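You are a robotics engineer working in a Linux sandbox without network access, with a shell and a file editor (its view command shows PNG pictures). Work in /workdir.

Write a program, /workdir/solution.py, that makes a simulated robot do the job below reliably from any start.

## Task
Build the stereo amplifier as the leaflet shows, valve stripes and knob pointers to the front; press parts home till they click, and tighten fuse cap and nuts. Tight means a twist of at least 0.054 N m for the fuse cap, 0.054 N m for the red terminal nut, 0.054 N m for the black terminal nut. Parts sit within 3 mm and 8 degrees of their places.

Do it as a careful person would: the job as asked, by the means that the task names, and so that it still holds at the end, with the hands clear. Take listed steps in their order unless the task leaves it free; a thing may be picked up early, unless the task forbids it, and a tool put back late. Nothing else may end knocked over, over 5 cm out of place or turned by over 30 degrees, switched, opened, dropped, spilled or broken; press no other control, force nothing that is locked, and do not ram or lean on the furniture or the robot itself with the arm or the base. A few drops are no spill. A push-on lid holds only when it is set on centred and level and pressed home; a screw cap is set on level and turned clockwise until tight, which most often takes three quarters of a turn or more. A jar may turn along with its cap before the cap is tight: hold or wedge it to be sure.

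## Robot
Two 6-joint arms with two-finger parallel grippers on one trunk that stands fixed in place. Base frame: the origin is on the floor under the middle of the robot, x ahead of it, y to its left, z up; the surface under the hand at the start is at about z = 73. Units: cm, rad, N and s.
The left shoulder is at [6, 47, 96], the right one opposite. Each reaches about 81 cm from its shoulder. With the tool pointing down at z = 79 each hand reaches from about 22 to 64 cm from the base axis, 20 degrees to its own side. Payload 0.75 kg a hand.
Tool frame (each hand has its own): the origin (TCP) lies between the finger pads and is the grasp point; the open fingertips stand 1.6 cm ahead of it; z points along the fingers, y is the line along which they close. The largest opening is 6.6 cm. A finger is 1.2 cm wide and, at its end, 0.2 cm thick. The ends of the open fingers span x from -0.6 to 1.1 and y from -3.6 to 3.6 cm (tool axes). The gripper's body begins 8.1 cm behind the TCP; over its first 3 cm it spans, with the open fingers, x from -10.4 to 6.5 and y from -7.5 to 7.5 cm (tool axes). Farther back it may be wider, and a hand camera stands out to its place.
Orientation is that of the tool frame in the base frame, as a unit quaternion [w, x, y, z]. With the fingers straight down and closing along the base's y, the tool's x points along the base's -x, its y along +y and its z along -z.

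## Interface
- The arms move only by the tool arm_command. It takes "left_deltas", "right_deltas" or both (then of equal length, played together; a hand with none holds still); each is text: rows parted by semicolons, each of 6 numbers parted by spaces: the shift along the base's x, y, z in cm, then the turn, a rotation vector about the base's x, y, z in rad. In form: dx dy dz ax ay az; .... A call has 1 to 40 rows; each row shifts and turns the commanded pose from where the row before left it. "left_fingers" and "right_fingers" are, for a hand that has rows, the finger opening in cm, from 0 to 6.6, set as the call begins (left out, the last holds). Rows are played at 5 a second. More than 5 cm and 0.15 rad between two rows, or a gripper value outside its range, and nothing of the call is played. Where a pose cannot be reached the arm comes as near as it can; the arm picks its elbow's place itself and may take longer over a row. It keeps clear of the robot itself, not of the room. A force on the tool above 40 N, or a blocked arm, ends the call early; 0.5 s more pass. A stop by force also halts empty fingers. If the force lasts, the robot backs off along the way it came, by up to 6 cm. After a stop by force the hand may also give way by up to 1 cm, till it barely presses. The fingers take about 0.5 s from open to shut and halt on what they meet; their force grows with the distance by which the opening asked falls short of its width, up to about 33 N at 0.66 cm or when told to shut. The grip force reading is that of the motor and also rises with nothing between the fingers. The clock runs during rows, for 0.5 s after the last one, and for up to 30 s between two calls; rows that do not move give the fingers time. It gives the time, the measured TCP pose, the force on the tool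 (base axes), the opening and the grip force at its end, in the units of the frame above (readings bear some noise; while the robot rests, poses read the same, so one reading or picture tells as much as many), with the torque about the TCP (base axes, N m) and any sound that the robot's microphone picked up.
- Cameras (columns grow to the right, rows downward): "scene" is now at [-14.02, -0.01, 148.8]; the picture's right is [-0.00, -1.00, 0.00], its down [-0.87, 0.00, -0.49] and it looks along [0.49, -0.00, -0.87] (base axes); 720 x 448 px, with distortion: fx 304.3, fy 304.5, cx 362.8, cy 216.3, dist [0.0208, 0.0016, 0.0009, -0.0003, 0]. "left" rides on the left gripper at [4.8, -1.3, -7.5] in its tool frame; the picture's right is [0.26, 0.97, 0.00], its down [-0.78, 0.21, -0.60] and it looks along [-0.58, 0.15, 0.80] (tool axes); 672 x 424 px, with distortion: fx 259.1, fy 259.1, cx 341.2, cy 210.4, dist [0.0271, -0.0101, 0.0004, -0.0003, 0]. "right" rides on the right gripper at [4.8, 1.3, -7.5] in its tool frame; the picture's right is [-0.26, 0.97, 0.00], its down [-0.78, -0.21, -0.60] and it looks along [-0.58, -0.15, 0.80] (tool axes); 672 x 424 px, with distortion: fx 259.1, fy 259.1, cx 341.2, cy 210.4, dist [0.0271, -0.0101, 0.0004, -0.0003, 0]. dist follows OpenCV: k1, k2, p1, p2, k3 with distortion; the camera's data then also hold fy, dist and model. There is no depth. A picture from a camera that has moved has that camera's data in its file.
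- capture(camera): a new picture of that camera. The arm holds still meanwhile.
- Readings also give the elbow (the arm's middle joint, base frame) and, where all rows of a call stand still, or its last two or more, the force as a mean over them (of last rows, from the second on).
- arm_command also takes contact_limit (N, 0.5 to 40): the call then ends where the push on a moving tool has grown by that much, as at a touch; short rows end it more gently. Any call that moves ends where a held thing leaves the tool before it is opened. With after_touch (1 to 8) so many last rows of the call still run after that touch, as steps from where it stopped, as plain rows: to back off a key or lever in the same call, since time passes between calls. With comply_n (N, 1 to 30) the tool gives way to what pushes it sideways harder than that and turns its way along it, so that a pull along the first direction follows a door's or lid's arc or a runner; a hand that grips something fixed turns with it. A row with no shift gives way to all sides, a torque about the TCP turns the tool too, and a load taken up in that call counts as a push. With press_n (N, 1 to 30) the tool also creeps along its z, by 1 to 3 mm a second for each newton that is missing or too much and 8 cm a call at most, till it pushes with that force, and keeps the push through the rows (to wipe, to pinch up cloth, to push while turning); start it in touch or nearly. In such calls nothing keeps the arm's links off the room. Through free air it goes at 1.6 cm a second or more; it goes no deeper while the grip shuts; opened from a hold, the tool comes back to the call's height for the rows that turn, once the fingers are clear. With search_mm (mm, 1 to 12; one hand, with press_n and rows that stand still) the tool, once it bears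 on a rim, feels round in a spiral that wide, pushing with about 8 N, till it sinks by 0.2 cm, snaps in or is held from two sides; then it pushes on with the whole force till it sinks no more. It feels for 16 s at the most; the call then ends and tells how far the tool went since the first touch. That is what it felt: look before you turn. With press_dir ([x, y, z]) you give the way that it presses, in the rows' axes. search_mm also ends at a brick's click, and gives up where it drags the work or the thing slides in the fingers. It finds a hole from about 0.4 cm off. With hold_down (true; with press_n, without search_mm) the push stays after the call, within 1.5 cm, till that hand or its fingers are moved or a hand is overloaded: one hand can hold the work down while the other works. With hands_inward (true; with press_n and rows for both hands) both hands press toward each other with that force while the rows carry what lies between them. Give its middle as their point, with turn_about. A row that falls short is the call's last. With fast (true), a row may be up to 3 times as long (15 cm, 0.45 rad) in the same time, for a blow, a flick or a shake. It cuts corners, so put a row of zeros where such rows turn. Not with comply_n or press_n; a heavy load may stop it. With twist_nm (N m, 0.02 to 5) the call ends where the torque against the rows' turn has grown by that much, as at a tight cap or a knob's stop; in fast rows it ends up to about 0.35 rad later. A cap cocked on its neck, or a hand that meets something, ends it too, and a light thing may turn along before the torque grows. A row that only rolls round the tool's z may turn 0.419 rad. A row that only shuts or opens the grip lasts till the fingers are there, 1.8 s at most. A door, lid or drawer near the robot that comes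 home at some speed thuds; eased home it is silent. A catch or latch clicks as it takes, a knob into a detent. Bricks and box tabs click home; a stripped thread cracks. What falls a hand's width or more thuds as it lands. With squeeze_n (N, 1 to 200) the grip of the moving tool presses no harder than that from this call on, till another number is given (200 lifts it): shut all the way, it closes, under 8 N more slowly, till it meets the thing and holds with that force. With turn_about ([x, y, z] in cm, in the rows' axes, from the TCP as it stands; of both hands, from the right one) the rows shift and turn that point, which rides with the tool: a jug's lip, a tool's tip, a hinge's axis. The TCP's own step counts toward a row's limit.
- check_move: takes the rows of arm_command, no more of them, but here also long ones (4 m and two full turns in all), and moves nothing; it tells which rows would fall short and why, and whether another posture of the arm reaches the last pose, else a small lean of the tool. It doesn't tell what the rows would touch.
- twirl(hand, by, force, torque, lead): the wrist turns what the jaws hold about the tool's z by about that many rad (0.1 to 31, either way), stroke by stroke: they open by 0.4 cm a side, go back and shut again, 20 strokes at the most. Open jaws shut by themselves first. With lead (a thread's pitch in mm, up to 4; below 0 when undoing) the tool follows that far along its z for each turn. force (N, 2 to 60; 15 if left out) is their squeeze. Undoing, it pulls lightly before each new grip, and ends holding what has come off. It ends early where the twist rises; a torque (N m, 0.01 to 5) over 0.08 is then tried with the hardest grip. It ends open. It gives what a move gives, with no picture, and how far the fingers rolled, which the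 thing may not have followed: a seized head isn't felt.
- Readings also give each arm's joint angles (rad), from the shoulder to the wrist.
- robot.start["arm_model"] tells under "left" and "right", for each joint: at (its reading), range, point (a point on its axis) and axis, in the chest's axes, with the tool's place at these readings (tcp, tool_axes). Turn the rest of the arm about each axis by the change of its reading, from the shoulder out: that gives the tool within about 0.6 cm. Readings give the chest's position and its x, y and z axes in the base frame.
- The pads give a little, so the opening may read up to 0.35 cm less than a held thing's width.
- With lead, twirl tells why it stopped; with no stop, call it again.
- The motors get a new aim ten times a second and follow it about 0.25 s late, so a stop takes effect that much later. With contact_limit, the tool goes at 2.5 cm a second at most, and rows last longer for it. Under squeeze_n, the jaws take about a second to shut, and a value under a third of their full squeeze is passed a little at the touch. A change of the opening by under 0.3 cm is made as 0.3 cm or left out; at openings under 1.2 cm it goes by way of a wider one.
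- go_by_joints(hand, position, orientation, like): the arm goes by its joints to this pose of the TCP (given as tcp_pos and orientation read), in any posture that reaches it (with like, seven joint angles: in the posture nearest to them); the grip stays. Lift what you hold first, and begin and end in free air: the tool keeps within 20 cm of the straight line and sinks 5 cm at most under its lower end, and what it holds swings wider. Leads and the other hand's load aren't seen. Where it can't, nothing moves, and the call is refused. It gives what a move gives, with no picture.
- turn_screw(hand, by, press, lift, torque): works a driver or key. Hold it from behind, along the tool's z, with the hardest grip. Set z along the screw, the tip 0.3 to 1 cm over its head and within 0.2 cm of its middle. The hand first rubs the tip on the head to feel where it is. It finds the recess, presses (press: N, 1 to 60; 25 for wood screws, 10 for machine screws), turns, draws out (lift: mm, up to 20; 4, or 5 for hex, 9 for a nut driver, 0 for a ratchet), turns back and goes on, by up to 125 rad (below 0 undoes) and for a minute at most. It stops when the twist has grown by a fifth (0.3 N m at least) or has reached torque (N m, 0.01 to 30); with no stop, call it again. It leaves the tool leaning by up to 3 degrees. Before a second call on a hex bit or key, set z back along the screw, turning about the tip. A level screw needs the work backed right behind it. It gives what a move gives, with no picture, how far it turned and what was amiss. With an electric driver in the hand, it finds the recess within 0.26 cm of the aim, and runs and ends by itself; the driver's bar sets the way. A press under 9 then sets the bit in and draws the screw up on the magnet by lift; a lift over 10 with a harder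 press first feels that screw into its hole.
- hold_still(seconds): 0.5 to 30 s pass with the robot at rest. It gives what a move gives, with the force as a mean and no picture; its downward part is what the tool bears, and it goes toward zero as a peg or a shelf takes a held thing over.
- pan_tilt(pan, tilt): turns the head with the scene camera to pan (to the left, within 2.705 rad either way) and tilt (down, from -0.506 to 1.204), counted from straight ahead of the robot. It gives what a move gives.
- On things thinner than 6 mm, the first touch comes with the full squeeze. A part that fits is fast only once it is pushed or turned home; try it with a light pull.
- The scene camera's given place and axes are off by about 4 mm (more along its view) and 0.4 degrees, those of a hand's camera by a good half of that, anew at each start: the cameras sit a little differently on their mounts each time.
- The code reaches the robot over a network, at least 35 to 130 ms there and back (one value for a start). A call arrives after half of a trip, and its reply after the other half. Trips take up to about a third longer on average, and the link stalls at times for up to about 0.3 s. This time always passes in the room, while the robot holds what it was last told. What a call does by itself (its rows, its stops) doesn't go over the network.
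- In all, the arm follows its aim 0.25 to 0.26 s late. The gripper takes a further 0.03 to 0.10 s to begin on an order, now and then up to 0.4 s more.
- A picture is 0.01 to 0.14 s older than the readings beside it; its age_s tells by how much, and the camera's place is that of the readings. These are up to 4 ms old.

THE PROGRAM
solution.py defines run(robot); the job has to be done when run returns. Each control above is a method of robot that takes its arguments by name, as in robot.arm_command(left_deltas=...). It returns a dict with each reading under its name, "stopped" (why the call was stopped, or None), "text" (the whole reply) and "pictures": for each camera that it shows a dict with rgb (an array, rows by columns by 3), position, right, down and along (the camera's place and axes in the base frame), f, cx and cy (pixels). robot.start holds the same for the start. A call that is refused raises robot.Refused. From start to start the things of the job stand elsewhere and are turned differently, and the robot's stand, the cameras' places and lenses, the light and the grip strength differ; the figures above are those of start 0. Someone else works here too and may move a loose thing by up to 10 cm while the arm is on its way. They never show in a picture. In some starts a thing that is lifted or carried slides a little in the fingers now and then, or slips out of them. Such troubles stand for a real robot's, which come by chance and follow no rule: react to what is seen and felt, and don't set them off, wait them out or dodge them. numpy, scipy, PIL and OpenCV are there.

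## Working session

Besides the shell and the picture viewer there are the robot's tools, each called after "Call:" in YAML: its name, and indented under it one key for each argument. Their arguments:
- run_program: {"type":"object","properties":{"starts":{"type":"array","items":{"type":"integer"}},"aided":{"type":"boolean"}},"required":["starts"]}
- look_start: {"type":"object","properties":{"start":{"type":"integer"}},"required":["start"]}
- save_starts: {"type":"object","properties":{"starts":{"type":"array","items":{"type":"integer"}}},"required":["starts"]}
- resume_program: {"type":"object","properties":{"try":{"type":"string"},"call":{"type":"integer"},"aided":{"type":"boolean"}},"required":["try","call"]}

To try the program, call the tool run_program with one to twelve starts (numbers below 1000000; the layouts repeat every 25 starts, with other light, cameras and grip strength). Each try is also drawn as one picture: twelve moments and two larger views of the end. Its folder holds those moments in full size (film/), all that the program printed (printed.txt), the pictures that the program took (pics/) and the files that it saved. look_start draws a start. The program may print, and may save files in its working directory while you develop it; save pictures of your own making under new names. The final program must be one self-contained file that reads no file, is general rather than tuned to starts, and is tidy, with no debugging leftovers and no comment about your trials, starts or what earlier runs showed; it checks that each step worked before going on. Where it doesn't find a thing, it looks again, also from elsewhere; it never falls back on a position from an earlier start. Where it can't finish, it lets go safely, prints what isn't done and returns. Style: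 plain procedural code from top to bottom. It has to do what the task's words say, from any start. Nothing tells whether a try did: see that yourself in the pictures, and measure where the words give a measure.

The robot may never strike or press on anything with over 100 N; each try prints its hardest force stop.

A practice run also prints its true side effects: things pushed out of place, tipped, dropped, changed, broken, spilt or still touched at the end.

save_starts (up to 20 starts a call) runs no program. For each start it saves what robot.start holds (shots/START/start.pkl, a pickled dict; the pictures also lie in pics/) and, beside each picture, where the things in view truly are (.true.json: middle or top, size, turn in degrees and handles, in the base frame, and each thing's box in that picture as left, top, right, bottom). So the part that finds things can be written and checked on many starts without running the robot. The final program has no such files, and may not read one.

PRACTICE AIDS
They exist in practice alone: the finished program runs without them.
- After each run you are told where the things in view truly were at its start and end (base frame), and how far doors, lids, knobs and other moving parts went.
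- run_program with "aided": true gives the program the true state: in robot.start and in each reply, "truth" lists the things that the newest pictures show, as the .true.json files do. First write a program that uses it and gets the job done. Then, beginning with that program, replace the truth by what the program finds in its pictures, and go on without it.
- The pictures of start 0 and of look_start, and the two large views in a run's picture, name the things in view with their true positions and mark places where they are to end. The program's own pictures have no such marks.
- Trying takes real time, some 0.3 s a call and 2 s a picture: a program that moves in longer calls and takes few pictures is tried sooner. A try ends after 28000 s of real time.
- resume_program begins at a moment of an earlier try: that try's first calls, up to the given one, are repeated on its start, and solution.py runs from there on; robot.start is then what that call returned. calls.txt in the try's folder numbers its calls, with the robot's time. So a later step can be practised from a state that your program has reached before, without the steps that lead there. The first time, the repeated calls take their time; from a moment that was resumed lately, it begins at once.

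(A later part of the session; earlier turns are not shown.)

```bash
cd /workdir && cat src/50_arms.py src/65_handle.py
```

```text
# ---------------------------------------------------------------------------
# Driving the arms. The joints sag and trail their aims by their friction, and
# their readings are off by amounts that are estimated from pictures of the bench.
# ---------------------------------------------------------------------------

WORLD = {}
ARMS = {}
# For each joint, in rad or rad per N m: sag under weight, friction, its growth with weight, give under a push.
SAG = np.array([0, 2.3, 1.9, 6, 6, 0]) * 1e-3
FRICTION = np.array([2.3, 7.5, 6, 2.2, 3.6, 2.8]) * 1e-3
LOAD_FRICTION = np.array([0, 1.1, 0.5, 2, 2.5, 0]) * 1e-3
GIVE = np.array([3, 3, 3, 15, 10, 60]) * 1e-3
# Joint offsets, camera mount (shift, turn) and arm base (shift, turn).
ERROR_SPREAD = np.repeat([0.015, 0.06, 0.2, 0.004, 1.5, 0.012], 3)
TOUCH = 5.5
STILL = np.zeros(6)
NEIGHBOURS = np.mgrid[-4:5, -4:5, -4:5].reshape(3, -1).T


def read_joints(reply, hand):
    """Joint angles, sharpened by the finer readings of the tool and the elbow."""
    q = np.delete(np.array(reply[hand + "_joint angles"], float), 2)
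    tool, points, axes = arm_chain(hand, q)
    elbow = np.cross(axes, points[2] - points) * (np.arange(6) < 2)[:, None]
    slopes = np.vstack([np.cross(axes, tool[:3, 3] - points).T, elbow.T, 10 * np.eye(6)])
    misses = np.r_[reply[hand + "_tcp_pos"] - tool[:3, 3], reply[hand + "_elbow"] - points[2], np.zeros(6)]
    return q + np.linalg.lstsq(slopes, misses, rcond=None)[0]


def note_readings(reply):
    for hand, arm in ARMS.items():
        arm.update(q=read_joints(reply, hand), opening=reply[hand + "_opening"],
                   force=np.array(reply[hand + "_force"], float))
    for line in reply["text"].splitlines():
        if line.startswith("heard") and ("snap" in line or "click" in line):
            WORLD["clicks"] += 1


def usual_slack(hand, q):
    """The leads of the aim at which each joint begins to turn back, and to turn on."""
    tool, points, axes = arm_chain(hand, q)
    weights = ((7.8, 0.35 * points[0] + 0.65 * points[2], 1), (10.9, (points[2] + points[3]) / 2, 2),
               (11.0, points[3] + 8.6 * tool[:3, 2], 4))
    load = sum(np.sum(np.cross(middle - points, -Z * weight / 100) * axes, 1) * (np.arange(6) <= last)
               for weight, middle, last in weights)
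    return np.outer((-1, 1), FRICTION + LOAD_FRICTION * np.abs(load)) - SAG * load


def set_up_arms(robot):
    WORLD.clear()
    WORLD.update(robot=robot, parts=[], clicks=0)
    for hand in SIDE:
        q = read_joints(robot.start, hand)
        mount = inverse(tool_pose(hand, q)) @ stated_camera_pose(robot.start["pictures"][hand])
        slack = usual_slack(hand, q)
        ARMS[hand] = {"aim": q + slack.mean(0), "slack": slack, "heading": np.zeros(6), "stated mount": mount,
                      "errors": np.zeros(18), "doubt": np.diag(ERROR_SPREAD ** 2), "sightings": [],
                      "local error": np.eye(4), "load": None}
    note_readings(robot.start)


def base_error(hand):
    arm = ARMS[hand]
    shift, turn = arm["errors"][12:15], arm["errors"][15:]
    return arm["local error"] @ frame(shoulder(hand) + shift, rot(turn)) @ frame(-shoulder(hand))


def true_tool(hand, q=None):
    """Where the tool truly is at the given, or else the present, joint readings."""
    arm = ARMS[hand]
    return base_error(hand) @ tool_pose(hand, (arm["q"] if q is None else q) + arm["errors"][:6])


def camera_mount(hand):
    return nudged(ARMS[hand]["stated mount"], ARMS[hand]["errors"][6:12])


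def clear_of_deck(hand, q):
    """Whether the robot, which goes by its readings alone, will find its hand clear of its own deck."""
    angles = q.reshape(-1, 6) * np.where([1, 0, 0, 1, 0, 1], -SIDE[hand], 1)
    if not len(angles):
        return np.zeros(q.shape[:-1], bool)
    upper = Rotation.from_euler("ZY", angles[:, :2])
    lower = upper * Rotation.from_euler("Y", angles[:, 2:3] - np.pi / 2)
    wrist = shoulder(hand) + upper.apply(UPPER_ARM) + lower.apply(FOREARM * X)
    turn = (lower * Rotation.from_euler("XYX", angles[:, 3:])).as_matrix() @ FLANGE_TO_TOOL
    points = wrist[:, ::2, None] + turn[:, ::2] @ (HAND_BODY[:, :3] + WRIST_TO_TCP * Z).T
    gaps = np.linalg.norm((points - DECK_EDGE[:, None]).clip(0), axis=1) - HAND_BODY[:, 3]
    return (gaps.min(1) > 0.4).reshape(q.shape[:-1])


def joints_for(hand, poses, margin=0.05):
    """The joint readings at which the tool truly has each pose; NaN where it is out of reach."""
    q = inverse_kinematics(hand, inverse(base_error(hand)) @ poses, ARMS[hand]["errors"][:6], margin)
    return np.where(clear_of_deck(hand, np.nan_to_num(q))[..., None], q, np.nan)


def point_slopes(hand, point):
    """How a point of the tool moves with each joint."""
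    tool, points, axes = arm_chain(hand, ARMS[hand]["q"] + ARMS[hand]["errors"][:6])
    return np.cross(axes, apply(tool, point) - points)


def command(hand, rows, fingers=None, **options):
    if fingers is not None:
        options[hand + "_fingers"] = float(np.clip(fingers, 0, WIDE_OPEN))
    text = "; ".join(" ".join("%.5f" % value for value in row) for row in rows)
    reply = WORLD["robot"].arm_command(**{hand + "_deltas": text}, **options)
    note_readings(reply)
    reply["cut short"] = bool(reply["stopped"]) or "out of reach" in reply["text"]
    if reply["cut short"]:
        slack = usual_slack(hand, ARMS[hand]["q"])
        ARMS[hand].update(aim=ARMS[hand]["q"] + slack.mean(0), slack=slack, heading=np.zeros(6))
    return reply


def play(hand, aims, pace=1.0, rest=0, **options):
    """Sends the arm's aim through the given joint angles, then lets it rest for some rows."""
    arm = ARMS[hand]
    rows, pose = [], tool_pose(hand, arm["aim"])
    for aim in aims:
        step = difference(tool_pose(hand, aim), pose)
        count = 1 + int(max(np.linalg.norm(step[:3]) / 4, np.linalg.norm(step[3:]) / 0.135,
                            np.abs(aim - arm["aim"]).max() / 0.22) / pace)
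        while True:
            poses = [pose] + [tool_pose(hand, q) for q in np.linspace(arm["aim"], aim, count + 1)[1:]]
            steps = np.array([difference(b, a) for a, b in zip(poses, poses[1:])])
            if np.all(np.linalg.norm(steps.reshape(-1, 2, 3), axis=2) < (4.8, 0.145)):
                break
            count += 1
        rows += list(steps)
        arm["aim"], pose = aim, poses[-1]
    rows += [STILL] * rest
    for first in range(0, len(rows), 40):
        reply = command(hand, rows[first:first + 40], **options)
        if reply["cut short"]:
            break
    return reply


def drive(hand, path, **options):
    """Moves through joint readings, with each aim set ahead by the joints' slack."""
    arm = ARMS[hand]
    aims, before, heading = [], arm["q"], arm["heading"]
    for q in path:
        heading = np.where(np.abs(q - before) > 0.002, np.sign(q - before), heading)
        slack = usual_slack(hand, q)
        aims.append(q + slack.mean(0) + heading * np.ptp(slack, axis=0) / 2)
        before = q
    reply = play(hand, aims, **options)
    if not reply["cut short"]:
        miss = (path[-1] - arm["q"]) * (options.get("rest", 0) > 0 and abs(bearing(hand)) < 9)
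        play_share = 0.7 * miss.clip(-0.012, 0.012)
        arm.update(slack=slack + play_share, aim=arm["aim"] - miss + play_share, heading=heading)
    return reply


def learn_slack(hand, before):
    """In free air, a joint that has just moved is at one end of its slack, and none is beyond it."""
    arm = ARMS[hand]
    moved, lead = arm["q"] - before, arm["aim"] - arm["q"]
    for j in range(6):
        end = int(lead[j] > arm["slack"][:, j].mean())
        way, surplus = 2 * end - 1, lead[j] - arm["slack"][end, j]
        if moved[j] * way > 0.0015 or surplus * way > 0:
            arm["slack"][slice(None) if way == arm["heading"][j] else end, j] += surplus
        if moved[j] * way > 0.0015:
            arm["heading"][j] = way


def shift_aim(hand, shifts):
    """Shifts the aim by the given steps. Tells whether they were played."""
    aim = inverse_kinematics(hand, shifted(tool_pose(hand, ARMS[hand]["aim"]), np.sum(shifts, 0)), 0, -0.15)
    if np.isnan(aim[0]) or command(hand, [np.r_[shift, 0, 0, 0] for shift in shifts] + [STILL])["cut short"]:
        return False
    ARMS[hand]["aim"] = aim
    return True


def shift_to(hand, point, target):
    """Brings a point of the tool to a place nearby. The aim is only shifted, as turns are played coarsely."""
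    arm = ARMS[hand]
    tool, points, axes = arm_chain(hand, arm["aim"])
    per_shift = np.linalg.inv(np.hstack([np.cross(axes, tool[:3, 3] - points), axes]))[:3]
    slopes = point_slopes(hand, point)
    miss = target - apply(true_tool(hand), point)
    shift, before = miss, arm["q"]
    for step in (0.3, 0.1, 0.04, 0.015):
        shifts = shift + step * NEIGHBOURS
        lead = arm["aim"] - arm["q"] + shifts @ per_shift
        left = (miss - (lead - lead.clip(*arm["slack"])) @ slopes) * (1, 1, 0.3)
        shift = shifts[np.argmin(np.sum(left ** 2 + 0.004 * (shifts - miss) ** 2, 1))]
    count = 1 + int(np.linalg.norm(shift) / 0.7)
    if shift_aim(hand, [shift / count] * count) and bearing(hand) < TOUCH:
        learn_slack(hand, before)


def bearing(hand):
    """How hard the tool bears down, in N, going by the shoulder's torque. Friction adds a little."""
    _, points, axes = arm_chain(hand, ARMS[hand]["q"])
    lever = np.cross(axes[1], points[3] - points[1])
    return lever @ ARMS[hand]["force"] / lever[2]
# ---------------------------------------------------------------------------
# Taking, placing and pressing parts.
# ---------------------------------------------------------------------------

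def loose_opening(part):
    return min(2 * (part["radius"] + FINGER_GAP), WIDE_OPEN)


def grips(hand, part):
    return -0.45 < ARMS[hand]["opening"] - 2 * part["radius"] < 0.35 and ARMS[hand]["opening"] > 0.25


def clearing_height(part, tool):
    """How far a tool must rise for its fingertips to be above a part."""
    model = placed(part["model"], part_pose(part))
    top = np.max(model["centre"][:, 2] + np.einsum("nj,nj->n", np.abs(model["turn"][:, 2]), model["half"]))
    return max(top - apply(tool, FINGERTIP)[2], 0) + 0.8


def come_down(hand, goal, height):
    """Brings the tool straight down until it is the given height over a goal pose."""
    heights = np.linspace(true_tool(hand)[2, 3] - goal[2, 3], height, 3)[1:]
    path = joints_for(hand, np.array([shifted(goal, z * Z) for z in heights]), 0)
    return np.isfinite(path).all() and not drive(hand, list(path), pace=0.3, rest=2)["cut short"]


def pick_up(part, hand, grasp):
    """Takes a part, after a last look that it is still there. Tells whether the hand holds it."""
    arm, point = ARMS[hand], pinch_point(part)
    height = max(clearing_height(part, part["pose"] @ grasp), 2.2)
    above = joints_for(hand, shifted(part["pose"] @ grasp, height * Z))
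    if not (go_home(OTHER[hand]) and travel(hand, above, loose_opening(part))):
        return False
    views = [take_view(hand)]
    pose, match = fit_pose(part["model"], views, joined([WORLD["fixtures"], parts_model(part)]), part["pose"],
                           frame(middle_of(part)), np.array([0.15, 0.15, 0.03, 0.003, 0.003, 0.03]))
    log("before", part, pose, views, match)
    if match < 0.2:
        return False
    part["pose"] = pose
    come_down(hand, pose @ grasp, 1.2)
    miss = lower(hand, point, apply(pose @ grasp, point))
    if np.linalg.norm(miss) < 0.5:
        command(hand, [STILL] * 4, fingers=0, squeeze_n=200)
    log("grip", miss, arm["opening"])
    if not grips(hand, part):
        command(hand, [STILL] * 2, fingers=loose_opening(part))
        lift(hand, height)
        return False
    part.update(pose=inverse(grasp), hand=hand)
    arm["load"] = part
    lift(hand, 4.0)
    return True


def push_down(hand, point, goal, force):
    """Aims the joints so that a point of the tool, kept over its place in a goal pose, pushes straight down."""
    arm = ARMS[hand]
    q = joints_for(hand, shifted(goal, Z * height_over(hand, point, goal)), -0.1)
    lead = arm["slack"].mean(0) - GIVE * point_slopes(hand, point)[:, 2] * force / 100
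    lead[1] += np.ptp(arm["slack"][:, 1]) / 2 * (force > 0)
    play(hand, [(arm["q"] if np.isnan(q[0]) or not force else q) + lead], pace=0.2, rest=1)
    log("push", hand, point, goal, force)


def height_over(hand, point, goal):
    return apply(true_tool(hand), point)[2] - apply(goal, point)[2]


def offset_from(hand, point, goal):
    return (apply(true_tool(hand), point) - apply(goal, point)) * (1, 1, 0)


def sink(hand, point, goal):
    """Lowers a point of the tool straight down till it bears on something. Gives its height over a goal pose."""
    start, height = true_tool(hand), height_over(hand, point, goal)
    for _ in range(30):
        shift_aim(hand, [-0.4 * offset_from(hand, point, start) - (0.2 if height < 2 else 0.4) * Z])
        before, height = height, height_over(hand, point, goal)
        log("sink", hand, point, goal, bearing(hand))
        if height < -0.4 or bearing(hand) > TOUCH + 20 * max(before - height, 0):
            break
    return height


def feel_for_hole(hand, point, goal):
    """Slides a point that bears on a rim round in growing circles, until it sinks. Tells whether it did."""
    rim, swing, spot = height_over(hand, point, goal), 0.15, np.zeros(3)
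    for k in range(24):
        offset = offset_from(hand, point, goal)
        swing = np.clip(swing + 0.5 * (0.1 + 0.007 * k - np.linalg.norm(offset)), 0.1, 0.7)
        arc = np.array([spot] + [rot((3 * k + i) * np.pi / 4 * Z) @ X * swing for i in range(3)])
        shift_aim(hand, np.diff(arc, axis=0) + (0.04 * (bearing(hand) - TOUCH - 1) * Z - 0.3 * offset) / 3)
        spot = arc[-1]
        log("search", hand, point, goal, bearing(hand))
        if height_over(hand, point, goal) < rim - 0.17:
            return True
    return False


def press_home(hand, point, goal, forces):
    """Pushes harder and harder until something clicks, or the tool is past its goal. Tells whether it clicked."""
    clicks = WORLD["clicks"]
    for force in forces:
        if WORLD["clicks"] > clicks or height_over(hand, point, goal) < -0.7 or bearing(hand) > 33:
            break
        push_down(hand, point, goal, force)
    push_down(hand, point, goal, 0)
    return WORLD["clicks"] > clicks


def let_go(part):
    hand = part["hand"]
    part.update(pose=part_pose(part), hand=None)
    ARMS[hand]["load"] = None
    command(hand, [STILL] * 3, fingers=loose_opening(part))
    lift(hand, clearing_height(part, true_tool(hand)) + 0.5)


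def hover(part, place, height):
    """Joint readings at which a held part stands over a place."""
    return joints_for(part["hand"], shifted(place, height * Z) @ inverse(part["pose"]), 0)


def put(part, place, rise):
    """Lowers a held part onto a place that it enters by the given rise. Tells whether it went in."""
    hand = part["hand"]
    measure_in_hand(part, [take_view(hand)], (-0.3, 0, 0.3))
    if not travel(hand, hover(part, place, rise + 1.5)):
        return False
    watched = rise and watch(part)
    measure_in_hand(part, [take_view(hand)] + ([watched] if watched else []))
    for attempt in range(3):
        q = hover(part, place, rise + 0.8)
        if np.isnan(q[0]) or not grips(hand, part):
            return False
        drive(hand, [q], pace=0.4, rest=2)
        lower(hand, apply(part["pose"], part["foot"] * Z), apply(place, part["foot"] * Z), (rise + 0.4,), 0.15)
        if watched:
            measure_in_hand(part, [take_view(hand), take_view(OTHER[hand])], spread=0.6 * GRIP_SPREAD)
        point = apply(part["pose"], part["foot"] * Z)
        lower(hand, point, apply(place, part["foot"] * Z), (rise + 0.2,), 0.04)
        log("hover", hand, point, place @ inverse(part["pose"]), 0)
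        if sink(hand, point, place @ inverse(part["pose"])) < max(min(rise - 0.3, 0.7), 0.3):
            return True
        lift(hand, 1.0)
    return False


def press_on_top(part):
    """Presses a seated part home with the fingertips on its top. Tells whether it clicked."""
    domed = part["name"].endswith(("valve", "jewel"))
    opening = part["radius"] * (0.8 if domed else 0.9)
    top = dict(part, radius=opening / 2 - FINGER_GAP, grip=part["top"], symmetry=24)
    tools = part["pose"] @ grasps(top) @ frame(pinch_point(top) - FINGERTIP)
    costs = grasp_costs(top, tools, obstacles(part)) + 6 * (1 + tools[..., 2, 2])
    k, pitch, spin = np.unravel_index(np.argmin(costs), costs.shape)
    hand, goal = list(SIDE)[k], tools[pitch, spin]
    if np.isinf(costs.min()) or not (go_home(OTHER[hand]) and travel(hand, joints_for(hand, shifted(goal, 2.5 * Z)), opening)):
        return False
    log("top", hand, np.degrees(PITCHES[pitch]))
    come_down(hand, goal, 1.2)
    lower(hand, FINGERTIP, apply(goal, FINGERTIP))
    sink(hand, FINGERTIP, goal)
    clicked = press_home(hand, FINGERTIP, shifted(goal, -0.5 * Z), (8, 16, 22, 27, 31, 34, 37, 40))
    lift(hand, 3.0)
    return clicked
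```

```bash
cd /workdir && cat src/40_bench.py src/42_parts.py src/45_gripper.py src/52_paths.py; grep -h -A1 "^def " src/10_geometry.py src/20_camera.py src/30_solids.py | grep -v "^--" | grep -E '^def|"""'
```

```text
# ---------------------------------------------------------------------------
# The chassis and what stands fixed around it, in the chassis' frame: the origin
# is on its top plate under the middle valve socket, and its front faces -x.
# ---------------------------------------------------------------------------

PANEL, WHITE, BLACK, HOLE = (150, 165, 155), (245, 240, 230), (62, 62, 66), (15, 12, 10)
RED, BRASS, BROWN, WOOD = (200, 65, 65), (225, 185, 70), (115, 75, 65), (235, 185, 135)
MAT, TABLE, STEEL = (105, 145, 180), (195, 198, 192), (215, 212, 210)
MAT_LEVEL, TABLE_LEVEL = -5.2, -6.2
MAT_X, MAT_Y = (-18.56, 14.15), (-43.78, 43.78)
TABLE_HEIGHT = 73.0
# The x and z of the front edge of the deck that the arms stand on, in the base frame.
DECK_EDGE = np.array([18.0, 83.1])


def chassis_model():
    solids = [box(0.8, 0, MAT_LEVEL, 0, 19.9, 33.94, PANEL, fillet=0.25, weight=0.1),
              box(6.9, 0, 0, 6.2, 6.0, 6.8, BLACK, weight=0),
              cylinder(-6.4, 0, 0, 1.05, 0.94, BLACK),
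              cylinder(-6.4, 0, 1.05, 1.75, 0.57, BRASS),
              cylinder(-6.4, 0, 1.75, 1.76, 0.35, HOLE),
              cylinder(-4.2, -15, 0, 0.75, 1.0, STEEL, weight=0.5),
              cylinder(-4.2, -15, 0.75, 0.76, 0.5, (100, 110, 100))]
    for y in (-10.5, 0, 10.5):
        solids += [cylinder(0, y, 0, 1.45, 1.69, WHITE), box(-2.15, y, 0, 0.01, 0.92, 0.43, WHITE)]
        solids += [cylinder(0.88 * np.cos(a), y + 0.88 * np.sin(a), 1.45, 1.46, 0.13, BLACK, weight=0.5)
                   for a in (np.arange(8) + 0.5) * np.pi / 4]
    for side in (-1, 1):
        solids += [cylinder(-2.6, 5.3 * side, 0.05, 0.92, 1.18, WHITE),
                   cylinder(-2.6, 5.3 * side, 0, 0.05, 1.52, WHITE, weight=0.5),
                   box(-4.55, 5.3 * side, 0, 0.01, 0.92, 0.43, WHITE),
                   cylinder(-5.93, 9.8 * side, 0.2, 1.56, 0.24, BRASS, weight=0.1),
                   cylinder(-6.0, 9.8 * side, 0, 0.15, 0.55, STEEL, weight=0),
                   cylinder(7, 7 * side, 0, 1.15, 1.79, (190, 188, 185), weight=0.3),
                   cylinder(7, 7 * side, 1.15, 1.16, 1.51, (110, 120, 110), weight=0.3),
                   box(7, 13.3 * side, 0, 1.15, 5.15, 5.15, BROWN)]
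        solids += [cylinder(7, 13.3 * side + y, 1.15, 1.16, 0.36, BRASS, weight=0.5) for y in (-1.5, 1.5)]
        solids += [cylinder(x, 16.3 * side, 0, 0.05, 0.25, WHITE, weight=0.1) for x in (-8.5, 10.1)]
    for x, colour in ((-6.4, BLACK), (-1.8, RED)):
        solids += [cylinder(x, 15, 0, 0.7, 0.89, colour), cylinder(x, 15, 0.7, 1.75, 0.23, BRASS, weight=0.5)]
    return joined(solids)


def bench_model():
    middle, depth, width = np.mean(MAT_X), np.ptp(MAT_X), np.ptp(MAT_Y)
    solids = [chassis_model(),
              box(middle, 0, MAT_LEVEL - 0.02, MAT_LEVEL, depth, width, MAT),
              box(middle, 0, TABLE_LEVEL, MAT_LEVEL - 0.02, depth, width, (170, 150, 120), weight=0),
              box(16.3, 0, TABLE_LEVEL - 3, TABLE_LEVEL, 79.6, 124, TABLE, weight=0),
              box(7.3, 31.47, MAT_LEVEL, -3.65, 5.0, 20.94, WOOD),
              box(7.3, -31.48, MAT_LEVEL, -4.04, 4.0, 21.96, WOOD)]
    solids += [box(-1.7, 37.5 * side, MAT_LEVEL, -3.9, 5.4, 5.4, WOOD, weight=0.3) for side in (-1, 1)]
    return joined(solids)


def surroundings_model():
    """What the arms keep clear of besides the bench: the wall, the leaflet, the bin and their own deck."""
    leaflet = placed(box(0.5, 22.7, 0, 31, 1.5, 44, SHINY), frame((23.6, 0, TABLE_LEVEL), rot(0.365 * Y)))
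    room_around = joined([leaflet, box(0, 71.5, -30, 90, 200, 20, SHINY), box(56, 0, -30, 90, 42, 200, SHINY)])
    feet = [cylinder(*shoulder(hand)[:2], 83, 92, 9.5, SHINY) for hand in SIDE]
    return joined([placed(room_around, WORLD["bench"]), box(DECK_EDGE[0] - 30, 0, 70, DECK_EDGE[1], 60, 122, SHINY)] + feet)
# ---------------------------------------------------------------------------
# The parts. A part's origin is the middle of the face that it is seated on; as
# fitted, its z points up and its stripe or pointer faces -x.
# ---------------------------------------------------------------------------

BLUE, CREAM, GREEN, IRON = (50, 80, 165), (240, 225, 190), (40, 150, 55), (85, 85, 92)
EBONY, GOLD = (60, 50, 48), (200, 160, 60)


def kind(solids, radius, grip, rise, fastening="click", symmetry=24, rests=("standing", "lying")):
    """Radius and height of the grip, the rise that frees it from its seat, and its like ways round."""
    model = joined(solids)
    return {"model": model, "radius": radius, "grip": grip, "rise": rise, "fastening": fastening,
            "symmetry": symmetry, "rests": rests,
            "foot": np.min(model["centre"][:, 2] - model["half"][:, 2]),
            "top": np.max(model["centre"][:, 2] + model["half"][:, 2])}


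def rod(low, high, radius, colour, **more):
    return cylinder(0, 0, low, high, radius, colour, **more)


def nut(colour):
    return kind([rod(0.33, 1.58, 0.88, colour), rod(0, 0.33, 0.6, colour), rod(-0.005, 1.585, 0.24, HOLE)],
                0.88, 1.05, 1.05, "screw")


def valve(bulb, dome, plate, mica, base, **handling):
    """A valve, from the profiles of its glass, the heights and size of its plate, and its base."""
    return kind([lathed(bulb, GLASS, weight=0.5), lathed(bulb[-1:] + dome, SHINY), box(0, 0, *plate, IRON, weight=0.5)]
                + [rod(z, z + 0.03, mica, SHINY, weight=0.5) for z in (plate[0] - 0.03, plate[1])] + base,
                symmetry=1, rests=("rack",), **handling)


def octal_base(colour):
    return [rod(0, 1.95, 1.53, colour), box(-1.57, 0, 0.16, 1.93, 0.02, 0.44, WHITE),
            rod(-1.35, 0, 0.95, SHINY, weight=0)]


KINDS = {
    "cartridge fuse": kind([rod(0.63, 2.56, 0.29, GLASS), rod(0, 0.63, 0.3, SHINY), rod(2.56, 3.19, 0.3, SHINY)],
                           0.3, 2.8, 1.65, "loose", rests=()),
    "pilot lamp jewel": kind([rod(0, 0.87, 0.89, SHINY), rod(-0.63, 0, 0.47, SHINY),
                              lathed([(0.87, 0.75), (1.32, 0.56), (1.51, 0.1)], GREEN)],
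                             0.89, 0.45, 0.63, rests=("rack",)),
    "fuse cap": kind([rod(0, 2.48, 0.97, BLACK), rod(-0.005, 0.1, 0.6, HOLE)], 0.97, 1.6, 0.7, "screw"),
    "black terminal nut": nut(BLACK),
    "red terminal nut": nut(RED),
    "pointer knob": kind([lathed([(0, 1.48), (1.92, 1.43), (2.09, 1.28)], CREAM),
                          box(-0.73, 0, 2.09, 2.11, 1.32, 0.26, BLACK)], 1.45, 1.3, 1.4, symmetry=1, rests=("standing",)),
    "output transformer": kind([box(0, 0, 0, 5.06, 5.12, 5.12, IRON, fillet=0.3), box(0, 0, 5.06, 5.08, 0.6, 4, GOLD)]
                               + [cylinder(0, y, -1.05, 0, 0.17, BRASS) for y in (-1.5, 1.5)],
                               2.56, 2.7, 1.05, symmetry=2, rests=("lying",)),
    "smoothing capacitor": kind([rod(0, 5.78, 1.46, BLUE, fillet=0.15), rod(5.78, 5.8, 1.2, WHITE)], 1.46, 4.0, 1.15),
    "valve shield": kind([rod(0, 6.27, 1.38, SHINY), rod(-0.005, 0.1, 1.25, BLACK), rod(6.2, 6.275, 0.56, HOLE)],
                         1.38, 4.6, 5.9),
    "small driver valve": valve([(0, 1.04), (4.1, 1.04)], [(4.62, 0.74), (4.93, 0.2)], (0.73, 3.3, 0.59, 1.27), 0.81,
                                [box(-1.05, 0, 0.15, 1.95, 0.02, 0.43, SHINY, weight=0.3),
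                                 rod(-0.65, 0, 0.6, SHINY, weight=0)], radius=1.04, grip=3.2, rise=0.65),
    "output valve": valve([(1.95, 1.46), (6.8, 1.46)], [(7.62, 1.2), (7.92, 0.5)], (2.82, 5.95, 1.0, 1.73), 1.2,
                          octal_base(EBONY), radius=1.46, grip=5.8, rise=1.35),
    "rectifier valve": valve([(1.95, 1.4), (4.84, 1.93), (5.93, 1.99), (7.6, 1.61)], [(8.63, 1.07), (9.12, 0.23)],
                             (2.95, 6.55, 1.0, 1.78), 1.18, octal_base(BROWN), radius=1.97, grip=5.4, rise=1.35),
}

# The leaflet's steps: each part and its seat on the chassis.
STEPS = [("cartridge fuse", (-6.4, 0, 0.1)),
         ("fuse cap", (-6.4, 0, 1.05)), ("pilot lamp jewel", (-4.2, -15, 0.75)),
         ("red terminal nut", (-1.8, 15, 0.7)), ("black terminal nut", (-6.4, 15, 0.7)),
         ("pointer knob", (-6, -9.8, 0.2)), ("pointer knob", (-6, 9.8, 0.2)),
         ("output transformer", (7, -13.3, 1.15)), ("output transformer", (7, 13.3, 1.15)),
         ("smoothing capacitor", (7, -7, 0.05)), ("smoothing capacitor", (7, 7, 0.05)),
         ("small driver valve", (-2.6, 5.3, 0.92)), ("small driver valve", (-2.6, -5.3, 0.92)),
         ("valve shield", (-2.6, 5.3, 0.05)), ("valve shield", (-2.6, -5.3, 0.05)),
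         ("output valve", (0, -10.5, 1.45)), ("rectifier valve", (0, 0, 1.45)), ("output valve", (0, 10.5, 1.45))]

# The holes of the racks: where a part that stands in one has its origin.
RACK_HOLES = [("output valve", (7.3, 39, -3.65)), ("output valve", (7.3, 31.5, -3.65)),
              ("rectifier valve", (7.3, 24, -3.65)),
              ("small driver valve", (7.3, -23, -4.04)), ("small driver valve", (7.3, -29.5, -4.04)),
              ("cartridge fuse", (7.3, -35.5, MAT_LEVEL)), ("pilot lamp jewel", (7.3, -40.5, -4.04))]


def on_bench(position, turn=None):
    return WORLD["bench"] @ frame(position, turn)


def new_part(name, pose):
    return dict(KINDS[name], name=name, pose=pose, hand=None, fitted=False)


def part_pose(part):
    """Where a part is. The pose of a held part is kept in its hand's tool frame."""
    return true_tool(part["hand"]) @ part["pose"] if part["hand"] else part["pose"]


def middle_of(part, pose=None):
    return apply(part_pose(part) if pose is None else pose, Z * part["top"] / 2)


def parts_model(*left_out):
    return joined([chosen(WORLD["fixtures"], slice(0))]
                  + [placed(part["model"], part_pose(part)) for part in WORLD["parts"]
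                     if not any(part is other for other in left_out)])


def obstacles(*left_out):
    return joined([WORLD["fixtures"], WORLD["surroundings"], parts_model(*left_out)])
# ---------------------------------------------------------------------------
# The shape of a hand, in its tool frame.
# ---------------------------------------------------------------------------

FINGERTIP = np.array([0.35, 0.0, 1.55])
WIDE_OPEN = 6.6
# Sections of a finger: z, its span along x, and how far out from the tip its two faces lie.
FINGER = np.array([[1.55, -0.12, 0.8, 0.0, 0.12], [-3.3, -2.15, 1.8, 0.5, 2.3], [-4.3, -2.55, 2.65, 0.6, 2.6],
                   [-5.4, -2.9, 2.85, 0.7, 2.75], [-6.1, -2.1, 2.05, 0.75, 2.75], [-8.0, -2.1, 2.05, 0.75, 2.75]])


def hand_balls():
    """Balls that fill a shut hand, and which way each moves as it opens. Those far from the tip are padded."""
    balls = []
    for z, count in ((1.5, 3), (1.05, 3), (0.5, 2), (-0.2, 2), (-1.1, 2), (-2.2, 2), (-3.5, 3), (-5.0, 3), (-7.0, 2)):
        left, right, inner, outer = (np.interp(-z, -FINGER[:, 0], column) for column in FINGER.T[1:])
        half = (outer - inner) / 2
        balls += [(x, side * (inner + half), z, 1.15 * half, side)
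                  for x in np.linspace(left + half, right - half, count) for side in (-1, 1)]
    balls += [(x, y, -9.3, 1.8, 0) for x in (-1.6, 0.9) for y in np.linspace(-6.2, 6.2, 6)]
    balls += [(x, y, z, radius, 0) for y in (-1.4, 1.4) for x, z, radius in (
        (5.15, -8.2, 1.0), (-9.6, -10.3, 0.55), (-10.3, -11.9, 1.0), (-7.8, -11.8, 1.9))]
    balls += [(-5, 0, -12, 1.8, 0), (-1.3, 0, -12.5, 3, 0), (0, 0, -16, 4.3, 0), (0, 0, -20, 3.8, 0)]
    balls = np.array(balls)
    balls[:, 3] += 0.03 * np.linalg.norm(balls[:, :3] - FINGERTIP, axis=1)
    return balls[:, :4], np.outer(balls[:, 4], (0, 0.5, 0, 0))


SHUT_HAND, HAND_SPREAD = hand_balls()
HAND_BODY = SHUT_HAND[HAND_SPREAD[:, 1] == 0]


def moved_balls(poses, balls):
    """Balls carried by a pose, or by each of several poses."""
    points = balls[:, :3] @ np.swapaxes(poses[..., :3, :3], -1, -2) + poses[..., None, :3, 3]
    return np.concatenate([points, np.broadcast_to(balls[:, 3:], points.shape[:-1] + (1,))], -1)


def finger_pieces(opening):
    """The corners of small blocks that cover both fingers."""
    heights = np.array([1.6, 1.1, 0.6, 0, -0.7, -1.5, -2.4, -3.3, -4.3, -5.4, -6.1, -8])
    left, right, inner, outer = (np.interp(-heights, -FINGER[:, 0], column) for column in FINGER.T[1:])
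    across = np.linspace(left - 0.1, right + 0.1, 4)
    return np.array([[(across[i + a, k + b], side * (opening / 2 + y), heights[k + b])
                      for a in (0, 1) for b in (0, 1) for y in (inner[k + b] - 0.08, outer[k + b] + 0.25)]
                     for i in range(3) for k in range(len(heights) - 1) for side in (-1, 1)])
# ---------------------------------------------------------------------------
# Paths that keep clear of the bench, the parts and the other arm.
# ---------------------------------------------------------------------------

def arm_balls(hand, q, opening, loaded=True):
    """Balls that fill a hand, its forearm and what it holds."""
    arm = ARMS[hand]
    tool, points, _ = arm_chain(hand, q + arm["errors"][:6])
    balls = [moved_balls(tool, SHUT_HAND + opening * HAND_SPREAD),
             np.column_stack([np.linspace(points[3], points[2], 6)[1:], np.full(5, 4.5)])]
    if loaded and arm["load"]:
        part = arm["load"]
        radius = np.linalg.norm(part["model"]["half"][0, :2]) if part["symmetry"] == 2 else part["radius"]
        heights = np.linspace(part["foot"] + 0.6 * radius, part["top"] - 0.6 * radius, 5)
        balls.append(moved_balls(tool @ part["pose"], np.array([(0, 0, z, radius) for z in heights])))
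    return moved_balls(base_error(hand), np.vstack(balls))


def arm_model(hand):
    balls = arm_balls(hand, ARMS[hand]["q"], ARMS[hand]["opening"])
    return joined([solid(BALL, b[:3], [b[3] + 1.3] * 3, SHINY, weight=0) for b in balls if b[3] > 0.4])


def all_obstacles(hand):
    return joined([obstacles(ARMS[hand]["load"]), arm_model(OTHER[hand])])


def rising(hand, q, height):
    """Joint readings that lift the tool straight up, or about the shoulder where that is out of reach."""
    path, count = [q], int(np.ceil(height / 2))
    for _ in range(count):
        pose = true_tool(hand, path[-1])
        lifted = joints_for(hand, shifted(pose, Z * height / count))
        if np.isnan(lifted[0]):
            lifted = path[-1].copy()
            lifted[1] -= height / count / np.linalg.norm(pose[:3, 3] - shoulder(hand))
        path.append(lifted)
    return path


def way_to(hand, start, goal, opening, model):
    """Joint readings that lead up, across and down to the goal with room to spare, or None."""
    ups, downs = rising(hand, start, 16), rising(hand, goal, 16)
    own = [room(model, np.array([arm_balls(hand, q, opening) for q in path]), 2).min(1) for path in (ups, downs)]
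    usable = [np.minimum.accumulate(r) > min(r[0], 0.5) - 0.15 for r in own]
    for i, j in sorted(itertools.product((0, 1, 2, 4, 6, 8), repeat=2), key=sum):
        count = 2 + int(np.abs(ups[i] - downs[j]) @ (50, 40, 30, 15, 15, 10) / 3)
        needed = min(1.2, 0.1 * count)
        if usable[0][i] and usable[1][j] and min(own[0][i], own[1][j]) > needed:
            across = np.linspace(ups[i], downs[j], count)
            balls = np.array([arm_balls(hand, q, opening) for q in across])
            if room(model, balls, 2).min() > needed and clear_of_deck(hand, across[1:]).all():
                return ups[1:i + 1] + downs[j::-1]
    return None


def home_joints(hand):
    return inverse_kinematics(hand, frame((26, 38 * SIDE[hand], 105), DOWN), 0, 0)


def travel(hand, goal, fingers=None):
    """Takes the arm to the given joint readings. Tells whether it got there."""
    arm, model = ARMS[hand], all_obstacles(hand)
    if np.isnan(goal[0]):
        return False
    if np.abs(goal - arm["q"]).max() > 0.3:
        arm["local error"] = np.eye(4)
    opening = max(arm["opening"], fingers or 0)
    for _ in range(3):
        path = way_to(hand, arm["q"], goal, opening, model)
        if path is None:
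            legs = [way_to(hand, a, b, opening, model)
                    for a, b in ((arm["q"], home_joints(hand)), (home_joints(hand), goal))]
            if None in legs:
                return False
            path = legs[0] + legs[1]
        drive(hand, path, fingers=fingers, rest=2)
        if np.linalg.norm(difference(true_tool(hand, goal), true_tool(hand)) * np.repeat([1, 12], 3)) < 2:
            return True
    return False


def go_home(hand):
    return np.abs(ARMS[hand]["q"] - home_joints(hand)).max() < 0.1 or travel(hand, home_joints(hand))


def lift(hand, height, **options):
    return drive(hand, rising(hand, ARMS[hand]["q"], height)[1:], pace=0.25, **options)


def lower(hand, point, target):
    """Lowers a point of the tool onto a place, correcting sideways on the way down. Gives the miss that is left."""
    for _ in range(14):
        miss = target - apply(true_tool(hand), point)
        if miss[2] > -0.08 or bearing(hand) > TOUCH + 1:
            break
        step = 0.2 if np.linalg.norm(miss[:2]) < 0.06 - 0.2 * miss[2] else 0.05
        shift_to(hand, point, target + np.clip(-miss[2] - step, 0, 0.7) * Z)
    return miss
def unit(v):
def wrap(angle):
def rot(vector):
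def rotvec(matrix):
def frame(position=(0, 0, 0), turn=None):
def turned(angle, axis):
def inverse(pose):
def apply(pose, points):
def shifted(pose, shift):
def nudged(pose, step):
    """The pose shifted by step[:3] and turned about its own origin by step[3:]."""
def difference(goal, pose):
    """The step that nudges pose to goal."""
def shoulder(hand):
def arm_chain(hand, q):
    """Tool pose, and a point and the direction of each joint's axis."""
def tool_pose(hand, q):
def inverse_kinematics(hand, poses, offsets, margin):
    """For each pose, the joint angles less their offsets; NaN where they are not well inside their ranges."""
def stated_camera_pose(picture):
def make_view(picture):
def project(view, points):
    """Pixels of points; those behind the camera land far outside the picture."""
def rays(view, pixels):
def on_level(view, pixels, height):
    """Where the lines of sight through pixels meet a level plane."""
def sample(image, pixels):
    """Image values at a list or a grid of pixels."""
def depth_of(view, points):
def in_sight(view, pixels, depth=1e3):
    """Which pixels lie in the picture and are not, at the given depth, behind the robot."""
def solid(form, centre, half, colour, fillet=0.0, weight=1.0, taper=0.0):
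    """A model of one solid; weight says how far its edges are to be trusted in pictures."""
def box(x, y, low, high, depth, width, colour, **more):
def cylinder(x, y, low, high, radius, colour, **more):
def lathed(profile, colour, **more):
    """A round body on the z axis, from the heights and radii of its profile."""
def joined(models):
def chosen(table, which):
def placed(model, pose):
def widest(model):
def room(model, balls, enough):
    """How far balls (x, y, z, radius) are from a model; distances beyond enough are not told apart."""
def cast(model, eye, ways):
    """For rays from the eye: the first solid hit (-1 for none), how far it is, and its normal."""
def shaded(model, first, normal):
    """Expected colours at ray hits; negative where the colour can't be foreseen."""
def solid_edges(form, half, taper, eye, spacing):
    """Points and tangents along the edges of a solid, in its frame scaled to size 1."""
def pointing(way):
    """A turn that takes the z axis to the given direction, or one for each of several."""
def outline(view, model, others=None, gap=4.0):
    """The edge points of a model that a view shows, with the colours on both their sides."""
def edge_strength(view, edges, offsets):
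    """How strongly the picture changes as expected, at offsets across each edge point."""
def find_edges(view, edges, span):
    """Adds to each edge point the pixel where the picture has that edge; drops the faint ones."""
def edge_slopes(view, edges):
    """How far each edge moves across itself, in pixels, as its point is shifted."""
def edge_errors(view, edges):
    """Misses across the found edges in pixels, and how moving each point would close them."""
def trust(miss, scale):
```

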